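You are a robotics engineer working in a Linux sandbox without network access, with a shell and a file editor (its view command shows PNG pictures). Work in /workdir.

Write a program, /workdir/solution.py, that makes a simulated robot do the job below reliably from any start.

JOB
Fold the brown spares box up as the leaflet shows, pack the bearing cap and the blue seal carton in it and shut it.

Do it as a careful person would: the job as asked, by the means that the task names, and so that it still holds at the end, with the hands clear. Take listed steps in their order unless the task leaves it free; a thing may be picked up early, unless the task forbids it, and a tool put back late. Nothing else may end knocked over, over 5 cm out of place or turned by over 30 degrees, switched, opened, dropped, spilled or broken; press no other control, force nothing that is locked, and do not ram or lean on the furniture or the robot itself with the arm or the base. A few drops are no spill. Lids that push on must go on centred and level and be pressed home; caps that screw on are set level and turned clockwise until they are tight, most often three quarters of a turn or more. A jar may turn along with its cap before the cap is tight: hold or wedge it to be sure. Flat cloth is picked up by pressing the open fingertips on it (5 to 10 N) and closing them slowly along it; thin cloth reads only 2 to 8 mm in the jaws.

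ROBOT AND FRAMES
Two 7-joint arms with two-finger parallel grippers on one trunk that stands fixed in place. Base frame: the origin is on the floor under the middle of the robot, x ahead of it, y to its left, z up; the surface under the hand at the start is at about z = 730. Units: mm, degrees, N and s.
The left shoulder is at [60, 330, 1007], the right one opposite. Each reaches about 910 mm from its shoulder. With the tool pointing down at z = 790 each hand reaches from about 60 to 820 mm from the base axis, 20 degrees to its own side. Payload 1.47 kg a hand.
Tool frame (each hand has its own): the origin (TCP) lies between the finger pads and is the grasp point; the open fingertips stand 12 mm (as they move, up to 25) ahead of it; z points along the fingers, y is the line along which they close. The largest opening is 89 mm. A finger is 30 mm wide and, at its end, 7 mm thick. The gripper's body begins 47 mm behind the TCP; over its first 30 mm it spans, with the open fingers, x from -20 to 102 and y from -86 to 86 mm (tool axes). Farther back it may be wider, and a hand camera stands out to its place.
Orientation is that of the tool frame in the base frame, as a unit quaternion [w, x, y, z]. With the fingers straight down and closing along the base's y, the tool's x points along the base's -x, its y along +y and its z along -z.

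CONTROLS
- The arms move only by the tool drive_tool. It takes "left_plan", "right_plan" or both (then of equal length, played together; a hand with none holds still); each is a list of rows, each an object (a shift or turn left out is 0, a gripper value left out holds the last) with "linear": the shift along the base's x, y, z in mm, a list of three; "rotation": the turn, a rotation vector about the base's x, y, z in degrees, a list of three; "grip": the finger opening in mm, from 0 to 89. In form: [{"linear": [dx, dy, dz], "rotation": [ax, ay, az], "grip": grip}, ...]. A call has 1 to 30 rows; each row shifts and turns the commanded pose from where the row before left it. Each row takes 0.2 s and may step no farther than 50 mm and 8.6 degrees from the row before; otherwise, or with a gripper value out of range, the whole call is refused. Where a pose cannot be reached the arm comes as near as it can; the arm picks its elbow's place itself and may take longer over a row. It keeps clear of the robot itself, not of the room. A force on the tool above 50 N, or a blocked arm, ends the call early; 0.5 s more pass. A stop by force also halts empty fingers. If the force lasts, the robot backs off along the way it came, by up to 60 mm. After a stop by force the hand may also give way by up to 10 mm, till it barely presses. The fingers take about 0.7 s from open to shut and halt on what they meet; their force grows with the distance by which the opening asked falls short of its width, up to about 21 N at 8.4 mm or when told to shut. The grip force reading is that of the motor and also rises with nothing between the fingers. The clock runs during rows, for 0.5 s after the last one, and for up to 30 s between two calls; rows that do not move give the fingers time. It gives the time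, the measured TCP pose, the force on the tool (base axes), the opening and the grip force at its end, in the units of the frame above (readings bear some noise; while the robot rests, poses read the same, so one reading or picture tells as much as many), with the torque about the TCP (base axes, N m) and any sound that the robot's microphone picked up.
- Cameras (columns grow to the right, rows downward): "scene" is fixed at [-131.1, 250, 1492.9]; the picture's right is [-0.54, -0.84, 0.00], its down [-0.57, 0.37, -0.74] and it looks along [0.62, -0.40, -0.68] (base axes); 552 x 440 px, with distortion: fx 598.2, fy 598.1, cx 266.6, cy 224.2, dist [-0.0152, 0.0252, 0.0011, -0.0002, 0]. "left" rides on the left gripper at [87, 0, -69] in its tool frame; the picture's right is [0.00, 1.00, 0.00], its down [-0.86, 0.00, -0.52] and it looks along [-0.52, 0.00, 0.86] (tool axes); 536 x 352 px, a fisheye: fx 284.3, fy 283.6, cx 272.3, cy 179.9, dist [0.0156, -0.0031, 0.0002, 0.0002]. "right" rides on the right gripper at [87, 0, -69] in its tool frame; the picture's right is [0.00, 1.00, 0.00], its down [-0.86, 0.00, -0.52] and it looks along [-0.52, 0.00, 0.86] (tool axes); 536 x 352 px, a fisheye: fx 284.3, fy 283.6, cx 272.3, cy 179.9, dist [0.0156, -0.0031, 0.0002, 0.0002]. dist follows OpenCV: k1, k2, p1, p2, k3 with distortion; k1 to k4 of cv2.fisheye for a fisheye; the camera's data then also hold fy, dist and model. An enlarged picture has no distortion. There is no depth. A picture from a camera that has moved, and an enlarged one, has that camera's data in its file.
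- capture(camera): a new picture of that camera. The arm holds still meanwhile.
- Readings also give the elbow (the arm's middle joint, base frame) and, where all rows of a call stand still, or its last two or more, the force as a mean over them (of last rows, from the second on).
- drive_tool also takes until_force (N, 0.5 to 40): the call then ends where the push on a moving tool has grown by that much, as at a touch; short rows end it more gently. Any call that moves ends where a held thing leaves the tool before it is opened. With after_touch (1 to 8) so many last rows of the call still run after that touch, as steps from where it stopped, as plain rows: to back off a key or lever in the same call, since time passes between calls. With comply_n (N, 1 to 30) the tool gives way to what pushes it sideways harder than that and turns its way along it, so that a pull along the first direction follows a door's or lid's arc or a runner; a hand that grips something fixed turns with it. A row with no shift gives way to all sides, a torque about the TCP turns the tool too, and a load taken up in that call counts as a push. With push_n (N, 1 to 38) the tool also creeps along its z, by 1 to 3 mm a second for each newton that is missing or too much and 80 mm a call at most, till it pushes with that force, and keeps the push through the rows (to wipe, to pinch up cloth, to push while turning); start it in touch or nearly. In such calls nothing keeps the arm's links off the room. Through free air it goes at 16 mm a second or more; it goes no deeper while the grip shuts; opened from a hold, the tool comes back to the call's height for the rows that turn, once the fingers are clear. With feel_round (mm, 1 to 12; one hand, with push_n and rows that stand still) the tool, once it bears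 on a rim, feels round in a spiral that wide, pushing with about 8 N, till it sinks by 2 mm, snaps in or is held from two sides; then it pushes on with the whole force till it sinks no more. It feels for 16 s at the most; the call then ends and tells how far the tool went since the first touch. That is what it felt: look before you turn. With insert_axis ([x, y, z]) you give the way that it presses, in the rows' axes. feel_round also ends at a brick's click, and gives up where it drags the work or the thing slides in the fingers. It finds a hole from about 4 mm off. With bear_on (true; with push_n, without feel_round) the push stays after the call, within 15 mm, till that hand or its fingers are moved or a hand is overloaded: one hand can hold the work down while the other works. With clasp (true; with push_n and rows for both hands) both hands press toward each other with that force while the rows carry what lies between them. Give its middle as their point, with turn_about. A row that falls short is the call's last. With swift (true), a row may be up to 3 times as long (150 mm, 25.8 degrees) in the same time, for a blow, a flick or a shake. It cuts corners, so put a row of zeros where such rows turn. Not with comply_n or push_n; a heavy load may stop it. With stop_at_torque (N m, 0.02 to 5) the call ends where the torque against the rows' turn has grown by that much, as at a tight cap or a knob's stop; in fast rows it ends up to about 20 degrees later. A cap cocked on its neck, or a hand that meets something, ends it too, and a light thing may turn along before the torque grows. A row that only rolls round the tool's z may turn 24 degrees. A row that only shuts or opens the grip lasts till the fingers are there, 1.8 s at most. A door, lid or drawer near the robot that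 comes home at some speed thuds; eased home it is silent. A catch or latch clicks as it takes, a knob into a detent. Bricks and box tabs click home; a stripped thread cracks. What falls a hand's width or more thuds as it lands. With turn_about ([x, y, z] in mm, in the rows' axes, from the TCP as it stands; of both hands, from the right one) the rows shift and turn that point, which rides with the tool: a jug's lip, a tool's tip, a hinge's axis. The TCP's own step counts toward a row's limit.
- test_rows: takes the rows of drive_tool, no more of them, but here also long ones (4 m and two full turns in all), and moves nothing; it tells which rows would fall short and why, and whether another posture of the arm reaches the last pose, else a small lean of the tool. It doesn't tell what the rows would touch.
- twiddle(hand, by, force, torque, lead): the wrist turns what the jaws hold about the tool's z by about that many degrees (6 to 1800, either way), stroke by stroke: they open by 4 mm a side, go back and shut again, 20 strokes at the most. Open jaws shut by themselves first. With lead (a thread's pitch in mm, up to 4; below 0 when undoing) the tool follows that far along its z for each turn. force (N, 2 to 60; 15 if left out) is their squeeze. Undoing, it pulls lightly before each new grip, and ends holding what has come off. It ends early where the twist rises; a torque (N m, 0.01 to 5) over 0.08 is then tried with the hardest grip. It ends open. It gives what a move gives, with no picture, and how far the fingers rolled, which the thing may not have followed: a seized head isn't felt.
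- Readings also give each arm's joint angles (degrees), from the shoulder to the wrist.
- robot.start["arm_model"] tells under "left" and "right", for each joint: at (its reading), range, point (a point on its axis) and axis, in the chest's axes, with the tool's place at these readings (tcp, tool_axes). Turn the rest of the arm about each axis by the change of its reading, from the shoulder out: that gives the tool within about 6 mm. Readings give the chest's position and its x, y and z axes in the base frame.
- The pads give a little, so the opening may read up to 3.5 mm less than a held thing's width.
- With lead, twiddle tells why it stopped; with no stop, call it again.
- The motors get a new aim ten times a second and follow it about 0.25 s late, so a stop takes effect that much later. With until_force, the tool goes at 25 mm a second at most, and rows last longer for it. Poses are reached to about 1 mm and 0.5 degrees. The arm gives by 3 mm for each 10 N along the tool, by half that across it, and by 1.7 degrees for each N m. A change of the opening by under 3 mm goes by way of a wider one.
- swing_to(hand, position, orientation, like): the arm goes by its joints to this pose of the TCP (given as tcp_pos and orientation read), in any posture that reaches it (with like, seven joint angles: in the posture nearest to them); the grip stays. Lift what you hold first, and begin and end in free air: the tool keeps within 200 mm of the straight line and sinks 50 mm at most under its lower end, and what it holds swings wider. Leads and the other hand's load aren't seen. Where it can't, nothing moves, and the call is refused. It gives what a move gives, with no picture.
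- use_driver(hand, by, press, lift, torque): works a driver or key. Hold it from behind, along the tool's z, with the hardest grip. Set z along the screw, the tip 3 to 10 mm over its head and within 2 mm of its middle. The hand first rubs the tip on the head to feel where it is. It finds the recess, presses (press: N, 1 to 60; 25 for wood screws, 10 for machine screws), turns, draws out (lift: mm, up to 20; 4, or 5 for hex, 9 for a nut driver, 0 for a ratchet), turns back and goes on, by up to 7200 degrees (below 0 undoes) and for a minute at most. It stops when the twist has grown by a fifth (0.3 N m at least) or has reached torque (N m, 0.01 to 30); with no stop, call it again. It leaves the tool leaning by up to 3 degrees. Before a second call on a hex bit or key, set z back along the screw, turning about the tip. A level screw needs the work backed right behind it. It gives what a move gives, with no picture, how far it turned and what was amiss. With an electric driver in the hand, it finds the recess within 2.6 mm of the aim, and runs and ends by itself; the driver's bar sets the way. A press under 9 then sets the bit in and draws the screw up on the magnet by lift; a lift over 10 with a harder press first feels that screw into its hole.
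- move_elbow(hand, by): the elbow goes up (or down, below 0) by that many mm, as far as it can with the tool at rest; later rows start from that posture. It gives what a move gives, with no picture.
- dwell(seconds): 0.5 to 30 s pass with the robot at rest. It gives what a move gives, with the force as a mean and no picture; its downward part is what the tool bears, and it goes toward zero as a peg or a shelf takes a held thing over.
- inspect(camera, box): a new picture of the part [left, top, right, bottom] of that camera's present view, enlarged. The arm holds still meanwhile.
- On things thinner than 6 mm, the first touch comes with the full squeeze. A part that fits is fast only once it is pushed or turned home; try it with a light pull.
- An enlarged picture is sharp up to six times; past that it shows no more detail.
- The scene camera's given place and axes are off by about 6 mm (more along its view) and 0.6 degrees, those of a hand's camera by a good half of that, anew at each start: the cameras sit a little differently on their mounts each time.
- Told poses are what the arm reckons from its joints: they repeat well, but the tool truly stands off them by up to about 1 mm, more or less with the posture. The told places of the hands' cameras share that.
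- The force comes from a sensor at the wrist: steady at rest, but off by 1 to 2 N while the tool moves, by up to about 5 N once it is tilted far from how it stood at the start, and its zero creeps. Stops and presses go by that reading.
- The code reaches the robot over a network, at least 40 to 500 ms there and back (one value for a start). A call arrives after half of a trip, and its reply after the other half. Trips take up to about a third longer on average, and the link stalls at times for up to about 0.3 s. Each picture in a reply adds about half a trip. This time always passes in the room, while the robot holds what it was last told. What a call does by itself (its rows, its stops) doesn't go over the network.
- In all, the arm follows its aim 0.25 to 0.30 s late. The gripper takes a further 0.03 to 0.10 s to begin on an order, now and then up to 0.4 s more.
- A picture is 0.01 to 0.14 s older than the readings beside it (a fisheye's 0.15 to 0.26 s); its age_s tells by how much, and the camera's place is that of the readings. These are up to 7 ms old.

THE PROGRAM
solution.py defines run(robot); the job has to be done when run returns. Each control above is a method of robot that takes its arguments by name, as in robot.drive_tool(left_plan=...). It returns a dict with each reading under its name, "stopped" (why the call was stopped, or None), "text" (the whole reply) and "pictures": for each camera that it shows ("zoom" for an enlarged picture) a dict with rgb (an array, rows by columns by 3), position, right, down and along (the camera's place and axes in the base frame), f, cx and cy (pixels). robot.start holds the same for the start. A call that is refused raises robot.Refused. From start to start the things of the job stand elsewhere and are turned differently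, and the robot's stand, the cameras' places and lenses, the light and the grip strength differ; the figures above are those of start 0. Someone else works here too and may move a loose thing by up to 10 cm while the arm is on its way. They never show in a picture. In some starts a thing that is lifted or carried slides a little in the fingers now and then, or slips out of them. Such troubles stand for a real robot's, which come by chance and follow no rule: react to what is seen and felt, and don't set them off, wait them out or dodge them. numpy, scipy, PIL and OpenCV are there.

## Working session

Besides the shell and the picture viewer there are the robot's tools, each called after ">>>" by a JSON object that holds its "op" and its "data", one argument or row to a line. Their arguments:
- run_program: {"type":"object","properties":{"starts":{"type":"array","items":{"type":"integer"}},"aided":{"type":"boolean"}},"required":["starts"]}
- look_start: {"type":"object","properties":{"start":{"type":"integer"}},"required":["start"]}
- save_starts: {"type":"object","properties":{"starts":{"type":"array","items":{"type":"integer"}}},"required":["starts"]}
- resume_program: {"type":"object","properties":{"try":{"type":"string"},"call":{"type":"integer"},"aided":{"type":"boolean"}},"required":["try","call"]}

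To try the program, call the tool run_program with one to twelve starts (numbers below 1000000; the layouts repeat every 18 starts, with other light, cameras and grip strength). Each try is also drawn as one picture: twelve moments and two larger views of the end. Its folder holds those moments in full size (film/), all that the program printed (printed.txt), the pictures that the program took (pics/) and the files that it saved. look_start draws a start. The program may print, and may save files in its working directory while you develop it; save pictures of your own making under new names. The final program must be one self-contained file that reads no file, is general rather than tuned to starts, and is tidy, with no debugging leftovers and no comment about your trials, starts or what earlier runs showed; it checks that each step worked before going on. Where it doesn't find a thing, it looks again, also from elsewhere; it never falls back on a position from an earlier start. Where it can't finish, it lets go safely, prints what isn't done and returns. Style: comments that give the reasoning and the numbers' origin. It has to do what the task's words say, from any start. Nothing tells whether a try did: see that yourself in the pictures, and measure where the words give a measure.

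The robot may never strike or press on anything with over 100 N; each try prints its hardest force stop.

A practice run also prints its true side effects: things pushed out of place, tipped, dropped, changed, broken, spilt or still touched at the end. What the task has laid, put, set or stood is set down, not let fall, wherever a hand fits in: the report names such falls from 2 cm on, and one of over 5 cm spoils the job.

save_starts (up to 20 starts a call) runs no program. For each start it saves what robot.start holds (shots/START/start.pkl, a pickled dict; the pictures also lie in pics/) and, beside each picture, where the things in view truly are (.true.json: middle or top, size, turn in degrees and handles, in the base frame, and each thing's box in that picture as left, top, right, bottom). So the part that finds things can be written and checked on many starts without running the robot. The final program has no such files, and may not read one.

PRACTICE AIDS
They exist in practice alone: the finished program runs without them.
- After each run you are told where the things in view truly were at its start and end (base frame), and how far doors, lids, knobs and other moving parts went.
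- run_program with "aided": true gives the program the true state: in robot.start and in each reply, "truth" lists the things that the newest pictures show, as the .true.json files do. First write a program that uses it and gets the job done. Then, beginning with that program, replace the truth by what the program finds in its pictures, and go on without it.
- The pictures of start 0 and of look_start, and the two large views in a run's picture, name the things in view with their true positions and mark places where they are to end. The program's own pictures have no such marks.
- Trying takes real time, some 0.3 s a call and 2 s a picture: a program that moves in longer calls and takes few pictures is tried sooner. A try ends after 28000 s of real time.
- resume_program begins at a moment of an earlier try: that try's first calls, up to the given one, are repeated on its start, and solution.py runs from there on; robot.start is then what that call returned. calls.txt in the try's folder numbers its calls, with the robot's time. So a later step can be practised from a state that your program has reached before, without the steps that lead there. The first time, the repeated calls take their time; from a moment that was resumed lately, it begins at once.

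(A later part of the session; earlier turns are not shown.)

```bash
cd /workdir && for s in 9 13 16 3; do echo "## $s"; grep -E "=====|^fit|mounts|^item|reach|STOP|PRINT|sound|hear" runs/041_start$s/log.txt | grep -v "the hel" | sed 's/make_ready//' | cut -c1-150 | tr '\n' ';' | sed 's/=====/\n/g' | cut -c1-420; done
```

```text
## 9
item bearing cap [689.4 106.5 -1.3] err [ 0.4 -0.5 -0.3];item seal carton [507.6 284.4 19.4] err [ 1.4 -0.1 0.4];mounts [ 0.2 2.3 -2.8 0.1 -0.1 0.2] [-3.4 -0.4 -4.9 -0. 0.4 0. ] err [-0.8 0.4 0.1] edge [278.3 0.2];
 ('', ('side', 1), 53) call 28 [440.3 -3.4 -9.1];fit [-1.1 0.3 0.1] [20. 26.];
 ('', ('side', -1), -9) call 50 [441. -4. -9.1];fit [-1.3 0.2 0.1] [15. 22.];fit [-0.9 0.3 0. ] [13. 20.];
 ('', ('ears', -1), 63) call 85 [457.6 -4.1 11.9];fit [-1.7 1. 0.3] [ 9. 18.];
 ('', ('ears', 1), 41) call 96 [461.2 -3.9 13.4];fit [-1.9 0.1 0.1] [ 5. 13.];
 ('', 'front', 65) call 117 [458. -1.3 13.9];fit [-3.4 0.9 0.5] [ 5. 12.];
 ('', 'flap', 31) call 158 [458. -1.3 13.9];fit [-1.6 0.9 0. ] [12. 8.];
 ('', ('wing', 1), 30) call 183 [455.4 -5.9 14.2];fit [-1.8 0.1 0.2] [10. 2.];
 ('', ('wing', -1), 30) call 199 [455.3 -4.8 14.1];fit [-3.5 -1.2 0.7] [5. 1.];
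 ('', 'back', 36) call 217 [456.2 -5. 13.4];fit [-9.6 0.8 0. ] [0. 9.];
 ('pack_all', (), ()) call 241 [450.8 -1.1 14.7];item bearing cap [688.8 108.9 -1.1] err [-0.2 1.9 -0.1];item bearing cap [687.3 108.6 -1. ] err [-1.8 1.6 0. ];item bearing cap [418.3 -18.2 -75.1] err [ 0.7 -0.5 -0.1];item seal carton [507.4 283.9 -70.6] err [1.1 0.3 0.4];item seal carton [501.9 281.9 -70.6] err [0.9 6.1 0.4];item seal carton [480.1 -0.2 15.5] err [-0.3 -0.7 0.5];
 ('shut_lid', (), ()) call 288 [447.9 1.4 15.2];294 602s shut_lid.bear_down l [ 0.3 87. 52.3] F [-4.6 2.7 12.7] g0.0 o [0 0 1] | Ls=89 Rs=89 LF=91 RF=90 LB=87 RB=87 fw=90 wt=80 iw=99 bw=35 lid=12 Lw;PRINT The box is folded, packed and shut.;
## 13
item bearing cap [677.4 142.8 -41.4] err [-0.9 1.5 0.6];item seal carton [514.2 129. 45. ] err [0.5 0.6 3. ];mounts [-1.8 1.4 9.9 0.3 -0.4 0.3] [-3.3 -2.9 -2.5 -0.2 -0.1 -0.1] err [ 0.1 -0. 0. ] edge [327.9 -2.1];
 ('', ('side', 1), 46) call 28 [ 508.3 -163.7 8.6];fit [-0.1 -0.4 0. ] [20. 27.];
 ('', ('side', -1), 24) call 50 [ 510.6 -165.8 8.5];fit [ 0. -0.4 -0.1] [15. 22.];
 ('', ('ears', -1), 50) call 74 [ 508.1 -166.7 7.5];fit [ 0. -0.7 -0. ] [ 9. 18.];
 ('', ('ears', 1), 1) call 85 [ 510.6 -166. 8.5];fit [-1.2 -0.6 0.2] [ 5. 13.];
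 ('', 'front', 43) call 106 [ 506.2 -160.3 8.8];fit [ 0. 0.1 -0.1] [ 5. 13.];
 ('', 'flap', -4) call 137 [ 506.2 -160.6 8.8];fit [ 0.2 -0.7 -0.1] [9. 9.];157 302s locate.hover r [ 0.7 -291.2 151.5] F [-0.4 0.1 0.2] g0.0 o [-1 1 29] | Ls=90 Rs=90 LF=90 RF=90 LB=87 RB=85 fw=90 wt=80 iw=99 | [-4.3 4.4 -0.2;fit [-0.2 -0.3 -0. ] [12. 10.];
 ('', ('wing', 1), 18) call 172 [ 503.2 -134.3 9.2];fit [ 0.2 -0.4 -0.1] [10. 3.];
 ('', ('wing', -1), 19) call 188 [ 503. -133.3 9.3];fit [-1.2 -0.6 0.3] [6. 3.];
 ('', 'back', 36) call 206 [ 504.4 -134.1 7.8];fit [-10.6 -0.6 -0.2] [0. 9.];
 ('pack_all', (), ()) call 230 [ 500.2 -128.8 9. ];item bearing cap [676.2 143.7 -41.5] err [-2.4 1.5 0.5];item bearing cap [674.6 145.7 -40.6] err [-4.9 1.9 1.4];item bearing cap [ 462.9 -139.7 -81. ] err [ 1.3 -0.1 0. ];item seal carton [514.7 130.3 -47.3] err [ 1.2 -0.7 0.7];item seal carton [511.9 127.1 42.3] err [0.6 3.6 0.3];item seal carton [ 528.9 -129. 9.5] err [-1.2 -1.8 0.5];
 ('shut_lid', (), ()) call 277 [ 496.7 -125.4 9.3];PRINT The box is folded, packed and shut.;
## 16
item bearing cap [402.8 307.3 29.1] err [-1. -2. -0.9];item seal carton [598. 217.8 36.9] err [-0.6 -2.1 -0.1];mounts [-0. 8.1 3.3 -0. 0.3 -0.3] [ 3.3 -2.2 3.5 -0.5 0.2 -0.1] err [-0.5 0.6 -0. ] edge [327.7 -3.3];
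 ('', ('side', -1), 23) call 28 [519.3 -33.8 -4.9];fit [-0.7 0.8 -0. ] [21. 27.];
 ('', ('side', 1), 9) call 50 [521.1 -35.4 -4.9];fit [-0.6 0.8 0.1] [15. 22.];
 ('', ('ears', -1), 26) call 66 [524.1 -35.6 -3.7];fit [-1.8 0.6 0.3] [ 8. 16.];
 ('', ('ears', 1), 20) call 77 [520.8 -35.3 -5. ];fit [-3.8 -0.1 0.5] [ 5. 12.];
 ('', 'front', 25) call 98 [518. -31.8 -4.5];fit [-3.9 0.1 0.6] [ 5. 11.];PRINT Trying again: the front wall is not locked;
 ('', 'front', 25) call 135 [518.2 -31.8 -4.4];fit [-4.8 15.8 0.9] [4. 0.];PRINT Trying again: the front wall is not locked;
 ('', 'front', 28) call 174 [515.1 -33.3 -4.5];fit [ 0.6 -6.3 -0.5] [4. 8.];PRINT Not finished: the front wall is not locked. Folded: [('side', -1), ('side', 1), ('ears', -1), ('ears', 1)]; packed: []; the lid is not shut.;
## 3
item bearing cap [525.5 167.6 -70.3] err [-0.8 1.9 -0.3];item seal carton [339.7 175.2 -13.2] err [-3. -1.5 -0.2];mounts [ 2.8 4.1 0. -0.2 -0.2 -0.1] [ 0.1 2. -12.8 0.1 -0. -0.1] err [-0.7 -0.1 0. ] edge [278.2 -0.5];
 ('', ('side', 1), 23) call 28 [ 454.6 -123.3 17.2];fit [-0.3 0.6 0.1] [20. 21.];
 ('', ('side', -1), 22) call 51 [ 457.8 -125.5 17.1];fit [-1.1 0.3 0.1] [15. 18.];
 ('', ('ears', -1), 25) call 69 [ 456.3 -126.4 16.3];fit [-2. 0.2 0.5] [ 9. 16.];
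 ('', ('ears', 1), 39) call 80 [ 460.5 -124.8 17.8];fit [-2.1 0.3 0.3] [ 5. 13.];
 ('', 'front', 59) call 102 [ 455.8 -119.4 18. ];fit [-2.1 0.2 0.3] [ 5. 11.];PRINT Trying again: the front wall is not locked;
 ('', 'front', 60) call 139 [ 455.9 -119.4 18.1];fit [-0.3 -3.8 -0.3] [5. 4.];PRINT Trying again: the front wall is not locked;
 ('', 'front', 57) call 179 [ 453.8 -120.3 18.2];fit [-0.1 -9.3 -0.4] [5. 7.];PRINT Not finished: the panel did not come up. Folded: [('side', 1), ('side', -1), ('ears', -1), ('ears', 1)]; packed: []; the lid is not shut.;
```

```bash
cd /workdir && sed -n '/make_ready., .back/,/shut_lid/p' runs/041_start13/log.txt | sed 's/Ls=.*iw=[0-9]*//' | cut -c1-170; grep fold_panel.wait runs/041_start*/log.txt | sed 's/Ls=.*iw=[0-9]*//' | cut -c10-170; grep "fold_panel.rise" runs/041_start13/log.txt | cut -c60-200
```

```text
===== ('make_ready', 'back', 36) call 206 [ 504.4 -134.1 7.8]
207 397s let_go.rise l [ -2.6 -156.5 8.1] F [ 1.5 -1.2 7.1] g0.0 o [0 0 0] |  Lw=87 Rw=86 fl=92 | [ 3.7 -6.4 -1.2]
208 400s let_go.rise l [ -6. -154.3 100.9] F [-0.3 1.3 0.9] g0.0 o [0 0 0] |  Lw=87 Rw=86 fl=92 | [ 4.5 -7.1 -1.2]
209 400s stand_by.rise r [-103.1 -245. 129.8] F [0.4 0. 0.1] g25.7 o [0 1 1] |  Lw=87 Rw=86 fl=92 | [ 4.5 -7.1 -1.2]
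210 403s stand_by.hover r [ -0.1 -339.9 230.2] F [ 0.3 -0.3 0. ] g0.0 o [0 1 1] |  Lw=87 Rw=86 fl=92 | [ 4.5 -7.1 -1.2] [-81 21 74 104 -21 71 61]
211 404s hold.rise l [ -5.8 -153.5 109.8] F [-0.1 1.1 0.9] g0.0 o [0 0 0] |  Lw=87 Rw=86 fl=92 | [ 4.5 -7.1 -1.2]
212 406s hold.hover l [ -3.3 18.5 107. ] F [-0.2 1.1 0.7] g0.0 o [0 0 0] |  Lw=87 Rw=86 fl=92 | [ 4.6 -7. -1.2] [ 29 25 15 110 17 28 125]
213 408s make_ready.hold l [-3.3 17.7 7.9] F [-0.3 1.3 2.7] g0.0 o [0 0 0] |  Lw=87 Rw=86 fl=92 | [ 4.6 -7. -1.2]
214 409s bear_down.touch l [-3.3 17.7 7.8] F [-0.2 1. 1.5] g0.0 o [0 0 0] |  Lw=87 Rw=86 fl=92 | [ 4.6 -7. -1.2] T
215 411s hold.bear_down l [-1.9 16.3 7.5] F [-7.4 9.9 28.2] g0.0 o [0 0 0] |  Lw=87 Rw=86 fl=92 | [ 3.3 -5.8 -1.2]
216 413s hold.bear_down l [-1.9 16.4 7.7] F [-1.6 1.1 29.2] g0.0 o [0 0 0] |  Lw=87 Rw=86 fl=92 | [ 3.3 -5.8 -1.2]
217 416s locate.hover r [ 0.6 -149.6 150.7] F [0.3 0.1 0.5] g0.0 o [-2 1 29] |  Lw=87 Rw=86 fl=92 | [ 3.3 -5.8 -1.2] [-67 14 76 123 -16 55 90]
fit [-10.6 -0.6 -0.2] [0. 9.]
located [ 500.2 -128.8 9. ] err [0. 0. 0.]
220 420s raise_lid.hover r [ 1.1 -300.5 103.5] F [0.2 0.1 0.1] g45.6 o [-1 1 30] |  Lw=87 Rw=86 fl=92 | [-0. 0.1 0. ] [-77 39 74 116 -44 60 10]
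221 422s fold.raise_lid r [ 1. -300.3 17.1] F [ 0.3 -0.2 0.2] g45.6 o [-1 1 29] |  Lw=87 Rw=86 fl=92 | [0.1 0. 0. ]
222 423s raise_lid.grip r [ 0.8 -300.5 16. ] F [-1.9 -2.1 0.4] g2.7 o [-1 1 29] |  Lw=87 Rw=86 fl=90 | [0.1 0. 0. ]
223 427s fold.raise_lid r [ 0.9 -280.2 95.9] F [ 1. -2.7 1.6] g2.7 o [-1 3 30] |  lid=5 Lw=87 Rw=86 fl=84 | [-0.2 0.1 0. ]
224 428s raise_lid.grip r [ 0.9 -278.8 96.4] F [-0. -0.3 0.7] g44.9 o [-2 1 29] |  bw=8 Lw=87 Rw=86 fl=85 | [-0.2 -0. -0. ]
225 429s fold.raise_lid r [ 1. -269. 166.4] F [-0.1 -1. 0.8] g44.9 o [-2 1 29] |  bw=8 Lw=87 Rw=86 fl=85 | [-0.2 -0. -0. ]
226 432s fold.raise_lid r [ 0.3 -293.8 9.1] F [ 1.1 0.2 -0.1] g0.0 o [-1 2 29] |  bw=10 Lw=87 Rw=86 fl=87 | [-0.2 -0. -0. ]
227 437s fold.raise_lid r [ 0.5 -11.8 165.5] F [-1.3 -3. 2.4] g0.0 o [-1 3 29] |  bw=90 lid=35 Lw=87 Rw=86 fl=90 | [-0.2 -0. -0. ]
228 440s fold.raise_lid r [ 0.8 -231.3 124. ] F [ 1. 0.8 -0.2] g0.0 o [-1 2 29] |  bw=37 lid=12 Lw=87 Rw=86 fl=90 | [-0.2 -0. -0. ]
229 441s fold.raise_lid r [ 0.8 -309.8 141.1] F [ 0.5 0.4 -0.2] g0.0 o [-1 2 29] |  bw=37 lid=12 Lw=87 Rw=86 fl=90 | [-0.2 -0. -0. ]
230 442s raise_lid.rise r [ 0.9 -309.6 229.3] F [ 0.7 0.7 -0.3] g0.0 o [-1 1 28] |  bw=37 lid=12 Lw=87 Rw=86 fl=90 | [-0.2 -0. -0. ]
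===== ('pack_all', (), ()) call 230 [ 500.2 -128.8 9. ]
231 444s let_go.rise l [-4.1 18.1 8.2] F [0. 0.8 1.8] g0.0 o [1 0 0] |  bw=35 lid=12 Lw=87 Rw=86 fl=90 | [ 2.8 -3.9 -0.3]
232 445s let_go.rise l [ -5.1 18.5 109.2] F [-0.3 1.2 0.9] g0.0 o [1 1 0] |  bw=35 lid=12 Lw=87 Rw=86 fl=90 | [ 2.8 -3.9 -0.3]
233 448s stand_by.hover r [ 1.7 -339.6 230.3] F [ 0.4 0.1 -0.5] g0.0 o [0 1 1] |  bw=35 lid=12 Lw=87 Rw=86 fl=90 | [ 2.8 -3.9 -0.3] [-78 19 70 104 -18 70 59]
234 449s locate.hover l [ 0.2 110.1 149.9] F [-0.3 0.9 0. ] g0.0 o [0 0 0] |  bw=35 lid=12 Lw=87 Rw=86 fl=90 | [ 2.8 -4. -0.3] [ 35 18 5 104 -2 58 130]
located [ 496.7 -125.4 9.3] err [0. 0. 0.]
237 454s find.hover l [158.3 243.5 215.1] F [-0.6 0.8 0.6] g88.7 o [0 0 0] |  bw=35 lid=12 Lw=87 Rw=86 fl=90 | [-0.2 0. -0. ] [ 20 6 1 123 -27 24 43]
item bearing cap [676.2 143.7 -41.5] err [-2.4 1.5 0.5]
240 457s pack.hover l [219.7 233.2 96.9] F [-0.7 1.1 0.3] g88.7 o [0 0 0] |  bw=35 lid=12 Lw=87 Rw=86 fl=90 | [-0.1 -0.2 0.3] [ 9 42 12 79 -9 60 -20]
item bearing cap [674.6 145.7 -40.6] err [-4.9 1.9 1.4]
243 461s pack_all.pack l [220.5 234.4 40.8] F [-0.3 0.9 0.5] g47.6 o [0 0 0] |  bw=35 lid=12 Lw=87 Rw=86 fl=90 | [-0.1 -0.2 0.3]
244 463s pack_all.pack l [220. 234.1 6.2] F [-0.1 0.7 0.3] g47.6 o [0 0 0] |  bw=35 lid=12 Lw=87 Rw=86 fl=90 | [-0.1 -0.2 0.3]
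245 464s pack.grip l [219.8 234.2 4.1] F [-0.2 0.7 0.5] g24.0 o [0 0 0] |  bw=35 lid=12 Lw=87 Rw=86 fl=90 | [-0.1 -0.2 0.3]
246 466s pack_all.pack l [219.9 234.4 72.7] F [-0.4 0.8 -0.5] g24.0 o [0 0 0] |  bw=35 lid=12 Lw=87 Rw=86 fl=90 | [-0.1 -0.2 0.3]
247 470s pack.hover l [-36. -9.3 71.8] F [-0.5 0.8 -0.4] g24.0 o [0 0 0] |  bw=35 lid=12 Lw=87 Rw=86 fl=90 | [-0.1 0. -0. ] [ 57 38 -9 88 7 55 141]
248 472s pack_all.pack l [-35.4 -9.3 32.2] F [-0.4 1.1 -0.5] g24.0 o [0 0 0] |  bw=35 lid=12 Lw=87 Rw=86 fl=90 | [-0.1 0. -0. ]
249 475s pack.touch l [-35.5 -9.7 7.4] F [-0.2 0.5 0.5] g24.0 o [0 0 0] |  bw=35 lid=12 Lw=87 Rw=86 fl=90 | [-0.1 0. -0. ] T
250 476s pack.grip l [-35.5 -9.6 8.3] F [-0.2 0.8 0.4] g39.6 o [0 0 0] |  bw=35 lid=12 Lw=87 Rw=86 fl=90 | [-0.1 0. -0. ]
251 478s pack.rise l [-35.2 -8.9 109.2] F [-0.5 0.8 0.4] g39.6 o [0 0 0] |  bw=35 lid=12 Lw=87 Rw=86 fl=90 | [-0.1 0. -0. ]
252 480s find.rise l [-35.5 -9.4 132.6] F [-0.3 1. 0.3] g39.6 o [0 0 0] |  bw=35 lid=12 Lw=87 Rw=86 fl=90 | [-0.1 0. -0. ]
253 483s find.hover l [-96. 0.2 215. ] F [-0.5 0.9 0.4] g88.4 o [0 0 0] |  bw=35 lid=12 Lw=87 Rw=86 fl=90 | [-0. 0. -0.] [ 67 12 -4 110 -37 48 85]
item bearing cap [ 462.9 -139.7 -81. ] err [ 1.3 -0.1 0. ]
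256 488s locate.hover l [ 0.8 110.4 149.6] F [-0.3 1. 0.5] g0.0 o [0 0 0] |  bw=35 lid=12 Lw=87 Rw=86 fl=90 | [0. 0. 0.] [ 51 18 -12 105 4 58 126]
located [ 496.7 -125.4 9.3] err [0. 0. 0.]
259 492s find.hover l [ -2.3 258.7 214.8] F [-0.8 0.6 0.8] g88.7 o [0 0 0] |  bw=35 lid=12 Lw=87 Rw=86 fl=90 | [-0.1 0. -0. ] [ 50 -21 -19 148 -45 32 66]
item seal carton [514.7 130.3 -47.3] err [ 1.2 -0.7 0.7]
262 496s pack.hover l [ 60. 248.2 96.3] F [-0.4 0.9 0.3] g88.7 o [0 0 0] |  bw=35 lid=12 Lw=87 Rw=86 fl=90 | [-0.1 0. -0. ] [ 46 16 -24 120 9 45 60]
item seal carton [511.9 127.1 42.3] err [0.6 3.6 0.3]
265 499s pack_all.pack l [ 60.3 249.1 44.7] F [-0.4 0.7 0.6] g68.9 o [0 0 0] |  bw=35 lid=12 Lw=87 Rw=86 fl=90 | [0. 0. 0.]
266 501s pack_all.pack l [ 60.5 248.6 10.6] F [-0.2 1.1 0.3] g68.9 o [0 0 0] |  bw=35 lid=12 Lw=87 Rw=86 fl=90 | [0. 0. 0.]
267 503s pack.grip l [ 60. 248.7 5.3] F [-0.4 0.8 0.5] g44.0 o [0 0 0] |  bw=35 lid=12 Lw=87 Rw=86 fl=90 | [0. 0. 0.]
268 504s pack_all.pack l [ 59.9 248.6 74. ] F [-0.2 0.7 0. ] g44.0 o [0 0 0] |  bw=35 lid=12 Lw=87 Rw=86 fl=90 | [0. 0. 0.]
269 506s pack.hover l [30.5 -9.3 74. ] F [-0.3 1.1 0.3] g44.0 o [0 0 0] |  bw=35 lid=12 Lw=87 Rw=86 fl=90 | [-0.1 0. -0. ] [ 61 48 -25 74 20 63 134]
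270 508s pack_all.pack l [30.6 -9.2 33.7] F [-0.4 0.9 0.1] g44.0 o [0 0 0] |  bw=35 lid=12 Lw=87 Rw=86 fl=90 | [-0.1 0. -0. ]
271 511s pack.touch l [31.1 -9.2 8.6] F [-0.2 0.4 0.7] g44.0 o [0 0 0] |  bw=35 lid=12 Lw=87 Rw=86 fl=90 | [-0.3 0.1 -0.1] T
272 512s pack.grip l [31.2 -9.1 11.3] F [-0.4 0.7 0.4] g61.2 o [0 0 0] |  bw=35 lid=12 Lw=87 Rw=86 fl=90 | [-0.1 0. -0. ]
273 514s pack.rise l [ 31.1 -9.3 113.8] F [-0.3 0.9 0.4] g61.2 o [0 0 0] |  bw=35 lid=12 Lw=87 Rw=86 fl=90 | [-0.1 0. -0. ]
274 515s find.rise l [ 30.6 -9. 134. ] F [-0.5 0.9 -0.2] g61.2 o [0 0 0] |  bw=35 lid=12 Lw=87 Rw=86 fl=90 | [-0.1 0. -0. ]
275 518s find.hover l [-33.1 -0.3 214.7] F [-0.6 0.7 0.7] g88.7 o [0 0 0] |  bw=35 lid=12 Lw=87 Rw=86 fl=90 | [-0. 0. -0.] [ 78 17 -24 106 -28 42 74]
item seal carton [ 528.9 -129. 9.5] err [-1.2 -1.8 0.5]
===== ('shut_lid', (), ()) call 277 [ 496.7 -125.4 9.3]
start13/log.txt:47 88s fold_panel.wait r [ 51. -45. 24.6] F [ 2. -0.5 12. ] g25.2 o [-2 0 28] | Ls=146 LF=-26 LB=-26 | [2.7 0.5 1. ]
start13/log.txt:71 133s fold_panel.wait r [-47.7 -45.9 20.3] F [-2.5 -0.1 9. ] g26.0 o [ 0 -1 27] | Ls=82 Rs=154 LF=-10 RF=-54 LB=-10 RB=-54 | [-2.6 -0.2 -1. ]
start13/log.txt:169 327s fold_panel.wait r [ 1.2 -249.5 7.3] F [-0.5 -3. 6.3] g26.0 o [-1 2 28] |  fl=172 | [ 0. -1. -0.1]
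start13/log.txt:185 359s fold_panel.wait r [ 47.5 -245.5 16.3] F [0. 0.3 4.2] g25.2 o [-3 1 28] |  Lw=156 fl=92 | [-1.3 0.9 1.5]
start13/log.txt:203 391s fold_panel.wait r [ -46.2 -244. 16.9] F [0.3 0.6 4. ] g25.7 o [ 0 1 27] |  Lw=87 Rw=155 fl=92 | [ 0.3 -0.6 -1.6]
start16/log.txt:47 96s fold_panel.wait r [-45.9 -45.7 21. ] F [-3.7 -1.4 7.6] g25.6 o [ 2 -2 27] | Rs=154 RF=-55 RB=-54 | [-3. 0. -1.1]
start16/log.txt:63 130s fold_panel.wait r [ 50.7 -45.3 24.2] F [ 2.3 -0.6 11.5] g26.8 o [ 0 -1 27] | Ls=146 Rs=84 LF=-27 RF=-26 LB=-27 RB=-26 | [ 3.4 -0. 1.2]
start3/log.txt:48 84s fold_panel.wait r [ 51.9 -44.9 24.9] F [ 2.7 0.4 11.4] g25.6 o [-2 0 28] | Ls=147 LF=-28 LB=-28 | [1.7 0.4 0.9]
start3/log.txt:66 117s fold_panel.wait r [-45. -45.7 19.9] F [-2.5 -0. 8.4] g25.6 o [ 1 -1 27] | Ls=82 Rs=154 LF=-11 RF=-58 LB=-11 RB=-58 | [-4.4 -0.2 -1.6]
start9/log.txt:47 93s fold_panel.wait r [ 50.4 -45.1 24. ] F [ 2.5 -1.9 12. ] g26.4 o [-3 -1 27] | Ls=147 LF=-28 LB=-28 | [2.4 0.4 1.3]
start9/log.txt:82 166s fold_panel.wait r [-45.6 -45. 20.8] F [-2.5 -0.5 8.6] g26.1 o [ 1 -1 27] | Ls=83 Rs=154 LF=-11 RF=-55 LB=-11 RB=-55 | [-3.6 0.7 -1.6]
start9/log.txt:180 381s fold_panel.wait r [ 0.7 -249.1 7.6] F [-1.6 -0.7 6.7] g25.2 o [-2 2 28] |  fl=172 | [-0.2 -1.1 0.1]
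start9/log.txt:196 415s fold_panel.wait r [ 48.3 -243.6 16.1] F [0.7 0.2 3.7] g26.1 o [-3 2 28] |  Lw=158 fl=92 | [-0.7 0.3 0.7]
start9/log.txt:214 451s fold_panel.wait r [ -46.3 -244. 16.8] F [-0.7 0.8 4.2] g25.2 o [ 1 1 28] |  Lw=90 Rw=156 fl=92 | [ 1. 0.6 -1.6]
0.4] g24.5 o [-2 0 28] | Ls=82 LF=-10 LB=-10 | [2.7 0.5 1. ]
. ] g25.7 o [ 0 0 28] | Ls=82 Rs=82 LF=-10 RF=-25 LB=-10 RB=-25 | [-2.6 -0.2 -1. ]
. ] g25.2 o [-1 2 28] | Ls=90 Rs=89 LF=90 RF=90 LB=87 RB=85 fw=90 wt=80 iw=99 fl=92 | [ 0. -1. -0.1]
1 0.3] g25.2 o [-3 2 28] | Ls=90 Rs=89 LF=90 RF=90 LB=87 RB=85 fw=90 wt=80 iw=99 Lw=87 fl=92 | [-1.3 0.9 1.5]
0.2] g25.7 o [ 1 1 27] | Ls=90 Rs=89 LF=90 RF=90 LB=87 RB=85 fw=90 wt=80 iw=99 Lw=87 Rw=86 fl=92 | [ 0.3 -0.6 -1.6]
```

```bash
cd /workdir && ls && wc -l src/*.py dev/*.py && cat build.sh && cat src/a_base.py
```

```text
__pycache__
build.sh
dev
pics
runs
shots
solution.py
src
start0
tmp
   109 src/a_base.py
   282 src/b_vision.py
   223 src/c_plan.py
   133 src/d_arm.py
   474 src/e_job.py
    18 dev/geo0.py
    24 dev/grip.py
    97 dev/hook.py
    10 dev/lay.py
   229 dev/lib.py
    16 dev/maps.py
    28 dev/ortho.py
     3 dev/prof.py
   157 dev/steps.py
   157 dev/steps_v1.py
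     8 dev/t1.py
    21 dev/t2.py
    26 dev/t3.py
  2015 total
#!/bin/bash
# usage: build.sh            -> final program;  build.sh "dict(truebox=1)" -> with the dev hook
cd /workdir
cat src/a_base.py src/b_vision.py src/c_plan.py src/d_arm.py src/e_job.py > solution.py
if [ -n "$1" ]; then sed "s|dict(CONFIG)|$1|" dev/hook.py >> solution.py; fi
python3 -m py_compile solution.py && wc -l solution.py
"""Fold a die-cut mailer box, pack a bearing cap and a seal carton in it and shut it."""
import re

import cv2
import numpy as np
from scipy import ndimage
from scipy.optimize import least_squares
from scipy.spatial.transform import Rotation

# ---------------------------------------------------------------------------------------------
# Dimensions (mm).  Box frame: origin on the bench under the middle of the base panel, +y toward
# the front wall (the robot's left), +x toward the far side.  The blank's figures are measured
# from rectified top views of it, the gripper's from pictures of the fingers.
# ---------------------------------------------------------------------------------------------
BENCH_Z = 730.0
CARD = 3.0
PIVOT_Z = 1.5                   # creases turn about the middle of the card
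SIDE_X, SIDE_EDGE = 101.5, 153.0
EAR_Y, EAR_END = 83.2, 142.0
WALL_Y = 86.6                   # front wall at +, back wall at -
ROLL_Y, INNER_Y, FRONT_EDGE = 137.8, 144.4, 194.8
LID_Y, FLAP_Y, FLAP_EDGE = -137.5, -300.6, -345.0
WING_X, WING_EDGE = 97.0, 141.5
RIM_Z = 54.0

SHOULDER = {'left': np.array([60., 330., 1007.]), 'right': np.array([60., -330., 1007.])}
CAMERA_AT = np.array([87., 0., -69.])       # in the tool frame
CAMERA_TILT = 31.2                          # between the camera's axis and the tool's
PAD_HALF = 15.0                             # half the width of a finger
WRIST_BACK, WRIST_OFFSET = 247.0, 76.0      # TCP to the wrist's level, and that level to its centre
UPPER_ARM, FOREARM = 297.7, 351.2           # between joint centres, from the arm model


def tip_z(opening):
    """How far the fingertips stand ahead of the TCP at this opening."""
    return float(np.interp(opening, [0, 15, 30, 45, 60, 75, 89], [25, 25.4, 25, 23.7, 21.3, 17.5, 12]))


class Trouble(Exception):
    """A step has not worked and cannot be put right."""


# ---------------------------------------------------------------------------------------------
# Geometry
# ---------------------------------------------------------------------------------------------
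def cosd(a):
    return np.cos(np.radians(a))


def sind(a):
    return np.sin(np.radians(a))


def wrap(a):
    return (a + 180) % 360 - 180


def turn(vector):
    """Rotation matrix of a rotation vector in degrees."""
    return Rotation.from_rotvec(np.radians(vector)).as_matrix()


def turn_vector(matrix):
    return np.degrees(Rotation.from_matrix(matrix).as_rotvec())


def about_z(angle):
    return turn([0, 0, angle])


def tool(camera, lean=0, toward=0):
    """Fingers down, the camera on the side of azimuth `camera`, the wrist leaning `toward`."""
    return turn([-lean * sind(toward), lean * cosd(toward), 0]) @ about_z(camera) @ np.diag([1., -1., -1.])


def arc(y, z, radius, angle):
    """Point on a circle about a crease that runs along x."""
    return y + radius * cosd(angle), z + radius * sind(angle)


class Frame:
    """A frame that lies on the bench."""

    def __init__(self, x, y, yaw):
        self.x, self.y, self.yaw = float(x), float(y), float(yaw)
        self.origin = np.array([x, y, BENCH_Z], float)
        self.axes = about_z(yaw)

    def __iter__(self):
        return iter((self.x, self.y, self.yaw))

    def point(self, p):
        return self.origin + np.asarray(p, float) @ self.axes.T

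    def local(self, p):
        return (np.asarray(p, float) - self.origin) @ self.axes

    def child(self, x, y, yaw=0):
        return Frame(*self.point([x, y, 0])[:2], self.yaw + yaw)

    def pose(self, p, rotation, spot, grip=None):
        """Waypoint that puts `spot` (tool frame) at p, with p and rotation given in this frame."""
        r = self.axes @ rotation
        return self.point(p) - r @ np.asarray(spot, float), r, grip


WORLD = Frame(0, 0, 0)
```

```bash
cd /workdir && cat src/b_vision.py
```

```text
# ---------------------------------------------------------------------------------------------
# Seeing
# ---------------------------------------------------------------------------------------------
class View:
    """A picture of a hand's camera.  `mount` corrects the told camera: shift (mm), turn (deg)."""

    def __init__(self, picture, mount=np.zeros(6)):
        self.picture = picture
        self.log = np.log(picture['rgb'].astype(np.float32) + 4)
        self.mount = mount

    def camera(self, mount=None):
        mount = self.mount if mount is None else mount
        axes = np.array([self.picture[k] for k in ('right', 'down', 'along')], float).T
        return np.array(self.picture['position']) + axes @ mount[:3], axes @ turn(mount[3:])

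    def pixels(self, points, mount=None):
        position, axes = self.camera(mount)
        d = (points - position) @ axes
        radius = np.maximum(np.hypot(d[..., 0], d[..., 1]), 1e-9)
        angle = np.arctan2(radius, d[..., 2])
        scale = angle * np.polyval([*self.picture['dist'][::-1], 1], angle ** 2) / radius
        return np.stack([self.picture['f'] * scale * d[..., 0] + self.picture['cx'],
                         self.picture['fy'] * scale * d[..., 1] + self.picture['cy']], -1)

    def sample(self, points):
        """Log colours at these points of the room; NaN outside the picture."""
        uv = self.pixels(points).astype(np.float32).reshape(points.shape[0], -1, 2)
        out = cv2.remap(self.log, uv[..., 0], uv[..., 1], cv2.INTER_LINEAR,
                        borderMode=cv2.BORDER_CONSTANT, borderValue=(np.nan,) * 3)
        return out.reshape(points.shape)


def grid(frame, xs, ys, z):
    x, y = np.meshgrid(xs, ys, indexing='ij')
    return frame.point(np.stack([x, y, np.full(x.shape, float(z))], -1))


def brown(log):
    """Where log colours are those of card or bench, whatever the camera's colour cast."""
    with np.errstate(invalid='ignore'):
        red, yellow = log[..., 0] - log[..., 1], log[..., 1] - log[..., 2]
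        return (red > 0.0) & (red + yellow > 0.3) & (log[..., 1] > np.log(40))


# A crease is a dark line about 5 mm wide; the two of the rolled wall merge to one of 12 mm.
# Each entry: the part whose folding hides it, its two ends and its width.
CREASES = [('back', (-100, -WALL_Y), (100, -WALL_Y), 5), ('back', (-95, LID_Y), (95, LID_Y), 5),
           ('flap', (-90, FLAP_Y), (90, FLAP_Y), 5),
           ('front', (-34, WALL_Y), (34, WALL_Y), 5),
           ('front', (-98, (ROLL_Y + INNER_Y) / 2), (98, (ROLL_Y + INNER_Y) / 2), 12)]
for _s in (1, -1):
    CREASES += [(('side', _s), (_s * SIDE_X, -78), (_s * SIDE_X, 78), 5),
                (('side', _s), (_s * 110, EAR_Y), (_s * 150, EAR_Y), 5),
                (('side', _s), (_s * 110, -EAR_Y), (_s * 150, -EAR_Y), 5),
                ('front', (_s * 81, WALL_Y), (_s * 99, WALL_Y), 5),
                (('wing', _s), (_s * WING_X, -294), (_s * WING_X, -146), 5)]


def box_lines(folded):
    """The lines by which the box is found at this stage: (end, end, width)."""
    hidden = {*folded, *(('flap', ('wing', 1), ('wing', -1)) if 'back' in folded else ())}
    lines = [((*a, CARD), (*b, CARD), width) for part, a, b, width in CREASES if part not in hidden]
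    return lines


def search_creases(views, folded):
    """Coarse pose of the box anywhere on the bench: the best match of the creases still flat."""
    step, half = 2.0, 620
    line = np.arange(-half, half, step)
    tops = []
    for view in views:
        log = view.sample(grid(WORLD, 520 + line, -150 + line, CARD))
        known = ndimage.binary_erosion(brown(log), iterations=4)
        tops.append((np.nan_to_num(log.mean(-1)), known.astype(np.float32)))
    best = (-np.inf, None)
    for yaw in np.arange(-70, 71, 1.5):
        frame = Frame(520, -150, yaw)
        warp = cv2.getRotationMatrix2D((half / step,) * 2, -yaw, 1)
        dark, count = np.zeros((2, len(line), len(line)), np.float32), 0
        for grey, known in tops:
            grey, known = (cv2.warpAffine(a, warp, a.shape) for a in (grey, known))
            count = count + known
            for axis in (0, 1):
                smooth = cv2.blur(cv2.GaussianBlur(grey, (0, 0), 1.0), (5, 1) if axis == 0 else (1, 5))
                sides = np.roll(smooth, 4, axis) + np.roll(smooth, -4, axis)
                dark[axis] += known * np.clip(sides / 2 - smooth, -0.06, 0.06)
        dark /= np.maximum(count, 1)
        score = 0
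        for part, a, b, _ in CREASES:
            if part not in folded:
                n = int(np.hypot(b[0] - a[0], b[1] - a[1]) / step)
                axis = 0 if a[0] == b[0] else 1
                total = cv2.boxFilter(dark[axis], -1, (n, 1) if axis == 0 else (1, n), normalize=False)
                score = score + np.roll(total, [-int(round((p + q) / 2 / step)) for p, q in zip(a, b)], (0, 1))
        i, j = np.unravel_index(np.argmax(score), score.shape)
        if score[i, j] * step > best[0]:
            best = (score[i, j] * step, frame.child(line[i], line[j]))
    return best


class Sighting:
    """Short pieces of the box's lines, with how strongly a view shows each at offsets across it."""

    STEP = 0.5

    def __init__(self, view, frame, lines, reach):
        self.view, self.frame = view, frame
        self.offsets = np.arange(-reach - 14, reach + 14.1, self.STEP)
        middles, normals, responses = [], [], []
        for a, b, width in lines:
            a, b = np.array(a, float), np.array(b, float)
            length = np.linalg.norm(b - a)
            along = (b - a) / length
            normal = np.array([-along[1], along[0], 0])
            count = max(1, round(length / 26))
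            for t in (np.arange(count) + 0.5) * length / count:
                run = np.linspace(-0.5, 0.5, 20) * length / count
                patch = a + (t + run)[:, None, None] * along + self.offsets[:, None] * normal
                middles.append(a + t * along)
                normals.append(normal)
                responses.append(self._response(view.sample(frame.point(patch)), width))
        self.middles, self.normals, self.responses = np.array(middles), np.array(normals), np.array(responses)

    def _response(self, log, width):
        """Depth of a dark line of this width, or for width 0 the height of a step of either sign."""
        grey = np.nan_to_num(log.mean(-1)).mean(0)
        gap = round((width / 2 + 3.5 if width else 2) / self.STEP)
        smooth = ndimage.gaussian_filter1d(grey, (width / 4 if width else 0.7) / self.STEP)
        before, after = np.roll(smooth, gap), np.roll(smooth, -gap)
        strength = (before + after) / 2 - smooth - np.abs(before - after) / 4 if width else np.abs(before - after)
        clear = ndimage.minimum_filter1d(brown(log).mean(0) > 0.6, 2 * gap + 5, mode='constant')
        return np.where(clear, strength, 0)

    def across(self, dx, dy, dyaw):
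        """Each piece's offset if the box stood moved by this much."""
        dx, dy, a = (np.asarray(v, float)[..., None] for v in (dx, dy, np.radians(dyaw)))
        x, y = self.middles[:, 0], self.middles[:, 1]
        return (dx - a * y) * self.normals[:, 0] + (dy + a * x) * self.normals[:, 1]

    def best_shift(self, reach):
        """The pose within reach that puts most pieces on a line; single strong lines count little."""
        line = np.arange(-reach, reach + 0.1, 1.0)
        dx, dy, dyaw = np.meshgrid(line, line, np.linspace(-1, 1, 21) * reach / 4, indexing='ij')
        index = np.rint((self.across(dx, dy, dyaw) - self.offsets[0]) / self.STEP).astype(int)
        index = np.clip(index, 0, len(self.offsets) - 1)
        score = np.tanh(self.responses / 0.08)[np.arange(len(self.middles)), index].sum(-1)
        best = np.unravel_index(np.argmax(score), score.shape)
        return self.frame.child(dx[best], dy[best], dyaw[best])

    def marks(self):
        """For the pieces seen within 3 mm of their place: the ray (camera axes), the piece and its normal."""
        near = np.abs(self.offsets) <= 3
        peaks = np.argmax(self.responses[:, near], 1)
        seen = (self.responses[:, near].max(1) > 0.03) & (peaks > 0) & (peaks < near.sum() - 1)
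        points = self.frame.point(self.middles + self.offsets[near][peaks][:, None] * self.normals)
        position, axes = self.view.camera()
        return ((points - position) @ axes)[seen], self.middles[seen], self.normals[seen]


def mark_errors(view, marks, frame, mount=None):
    """How far across its line each mark's ray meets the box (mm)."""
    rays, middles, normals = marks
    position, axes = view.camera(mount)
    rays = rays @ axes.T
    hits = position + rays * ((BENCH_Z + middles[:, 2] - position[2]) / rays[:, 2])[:, None]
    return ((frame.local(hits) - middles) * normals).sum(1)


def fit_box(view, guess, lines, reach=14):
    """The box's pose near `guess`, and the number of pieces that agree with it in x and in y."""
    frame = Sighting(view, guess, lines, reach).best_shift(reach)
    for _ in range(2):
        marks = Sighting(view, frame, lines, 3).marks()
        start = np.array(list(frame))
        # The weak pull toward the start only settles directions in which no line was seen.
        errors = lambda p: np.r_[mark_errors(view, marks, Frame(*p)), 0.05 * (p - start)]
        frame = Frame(*least_squares(errors, start, loss='cauchy', f_scale=0.8).x)
    agree = np.abs(mark_errors(view, marks, frame)) < 1.5
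    return frame, np.abs(marks[2][agree, :2]).sum(0)


def calibrate(views, guess, lines):
    """Fit the flat blank and the mounts of both cameras together.  views: {hand: [View, ...]}."""
    marks = [(k, view, Sighting(view, fit_box(view, guess, lines)[0], lines, 3).marks())
             for k, hand in enumerate(views) for view in views[hand]]
    spread = np.tile([2.5, 2.5, 2.5, 0.35, 0.35, 0.35], len(views))     # the stated mounting errors

    def errors(p):
        return np.concatenate([mark_errors(view, m, Frame(*p[:3]), p[3 + 6 * k:9 + 6 * k])
                               for k, view, m in marks] + [p[3:] / spread])

    p = least_squares(errors, np.r_[list(guess), np.zeros(len(spread))], loss='soft_l1').x
    return Frame(*p[:3]), {hand: p[3 + 6 * k:9 + 6 * k] for k, hand in enumerate(views)}


def card_colour(view, frame):
    """Log colour of the card in this view; colours are judged against it, not against fixed values."""
    log = view.sample(grid(frame, np.arange(-250, 250, 5), np.arange(-300, 350, 5), CARD))
    return np.median(log[brown(log)], 0)


def tints(log, card):
    """Redness, yellowness and brightness, each as a log ratio to the card's."""
    d = cv2.GaussianBlur(log, (3, 3), 0) - card
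    return d[..., 0] - d[..., 1], d[..., 1] - d[..., 2], d[..., 1]


class Bench:
    """The bench's front edge, and how far each place on it is from anything that stands there."""

    STEP = 3.0
    XS, YS = np.arange(100, 950, STEP), np.arange(-800, 560, STEP)

    def __init__(self, views, box, items):
        bare = np.zeros((len(self.XS), len(self.YS)), bool)
        for view in views:
            red, yellow, light = tints(view.sample(grid(WORLD, self.XS, self.YS, 0)), card_colour(view, box))
            with np.errstate(invalid='ignore'):
                bare |= (np.abs(red) < 0.1) & (np.abs(yellow) < 0.13) & (light > -0.5)
        labels, _ = ndimage.label(ndimage.binary_opening(bare, iterations=2))
        bare = labels == np.argmax(np.bincount(labels[labels > 0]))
        # The blank may overhang and the fingers hide stretches, hence a fit that ignores outliers.
        seen = bare.any(0)
        first, ys = self.XS[bare.argmax(0)[seen]] - self.STEP / 2, self.YS[seen]
        self.edge = least_squares(lambda p: p[0] + p[1] * ys - first, [np.median(first), 0],
                                  loss='cauchy', f_scale=3).x
        points = grid(WORLD, self.XS, self.YS, 0)
        taken = ~bare & (self.support(points) > 12)
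        for item in items:                          # these may be moved, so they are kept apart
            taken &= np.linalg.norm(points - item.origin, axis=-1) > 52
        self.distance = ndimage.distance_transform_edt(~ndimage.binary_opening(taken)) * self.STEP

    def support(self, points):
        """How far points lie behind the front edge."""
        return points[..., 0] - self.edge[0] - self.edge[1] * points[..., 1]

    def room(self, points):
        i = np.clip(np.rint((points[..., 0] - self.XS[0]) / self.STEP), 0, len(self.XS) - 1).astype(int)
        j = np.clip(np.rint((points[..., 1] - self.YS[0]) / self.STEP), 0, len(self.YS) - 1).astype(int)
        return self.distance[i, j]


# Length, width and height of the two items.
ITEMS = {'bearing cap': (80, 24, 24), 'seal carton': (45, 45, 22)}


def item_blobs(view, name, box, near):
    """Blobs of the item's colour that lie on bare bench or card, each with how ill it fits its shape."""
    length, width, height = ITEMS[name]
    step, xs, ys = 1.2, np.arange(150, 900, 1.2), np.arange(-750, 520, 1.2)
    if near is not None:
        step, xs, ys = 0.7, near.x + np.arange(-160, 160, 0.7), near.y + np.arange(-160, 160, 0.7)
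    # Halfway up, the sides that show beyond the top leave the outline's middle where it is.
    log = view.sample(grid(WORLD, xs, ys, height / 2))
    red, yellow, light = tints(log, card_colour(view, box))
    with np.errstate(invalid='ignore'):
        bare = (np.abs(red + yellow) < 0.25) & (light > -1.2)
        if name == 'seal carton':                   # blue is 1.15 less warm than card, grey 0.5
            mask = (red + yellow < -0.8) & (light > -1.3)
        else:
            mask = (np.abs(red + yellow + 0.5) < 0.25) & (light > -0.9)
    size = np.ones((round(4 / step),) * 2)
    mask = ndimage.binary_closing(mask, size, iterations=2)
    mask = ndimage.binary_opening(ndimage.binary_fill_holes(mask), size, iterations=2)
    for contour in cv2.findContours(mask.astype(np.uint8), cv2.RETR_EXTERNAL, cv2.CHAIN_APPROX_NONE)[0]:
        (j, i), (a, b), angle = cv2.minAreaRect(contour)
        fill = cv2.contourArea(contour) / max(a * b, 1)
        misfit = max(abs(max(a, b) * step - length - 3) / 16, abs(min(a, b) * step - width - 4) / 14, (1 - fill) / 0.4)
        if misfit < 1:
            ring = np.zeros(mask.shape, np.uint8)
            cv2.polylines(ring, [cv2.boxPoints(((j, i), (a + 16 / step, b + 16 / step), angle)).astype(np.int32)], True, 1)
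            if bare[ring > 0].mean() > 0.6:
                yield misfit, Frame(xs[0] + i * step, ys[0] + j * step, 90 - angle if a > b else -angle)


def find_item(views, name, box, near=None):
    """The item's frame (x along its length), or None."""
    blobs = [blob for view in views for blob in item_blobs(view, name, box, near)]
    return min(blobs, key=lambda blob: blob[0])[1] if blobs else None
```

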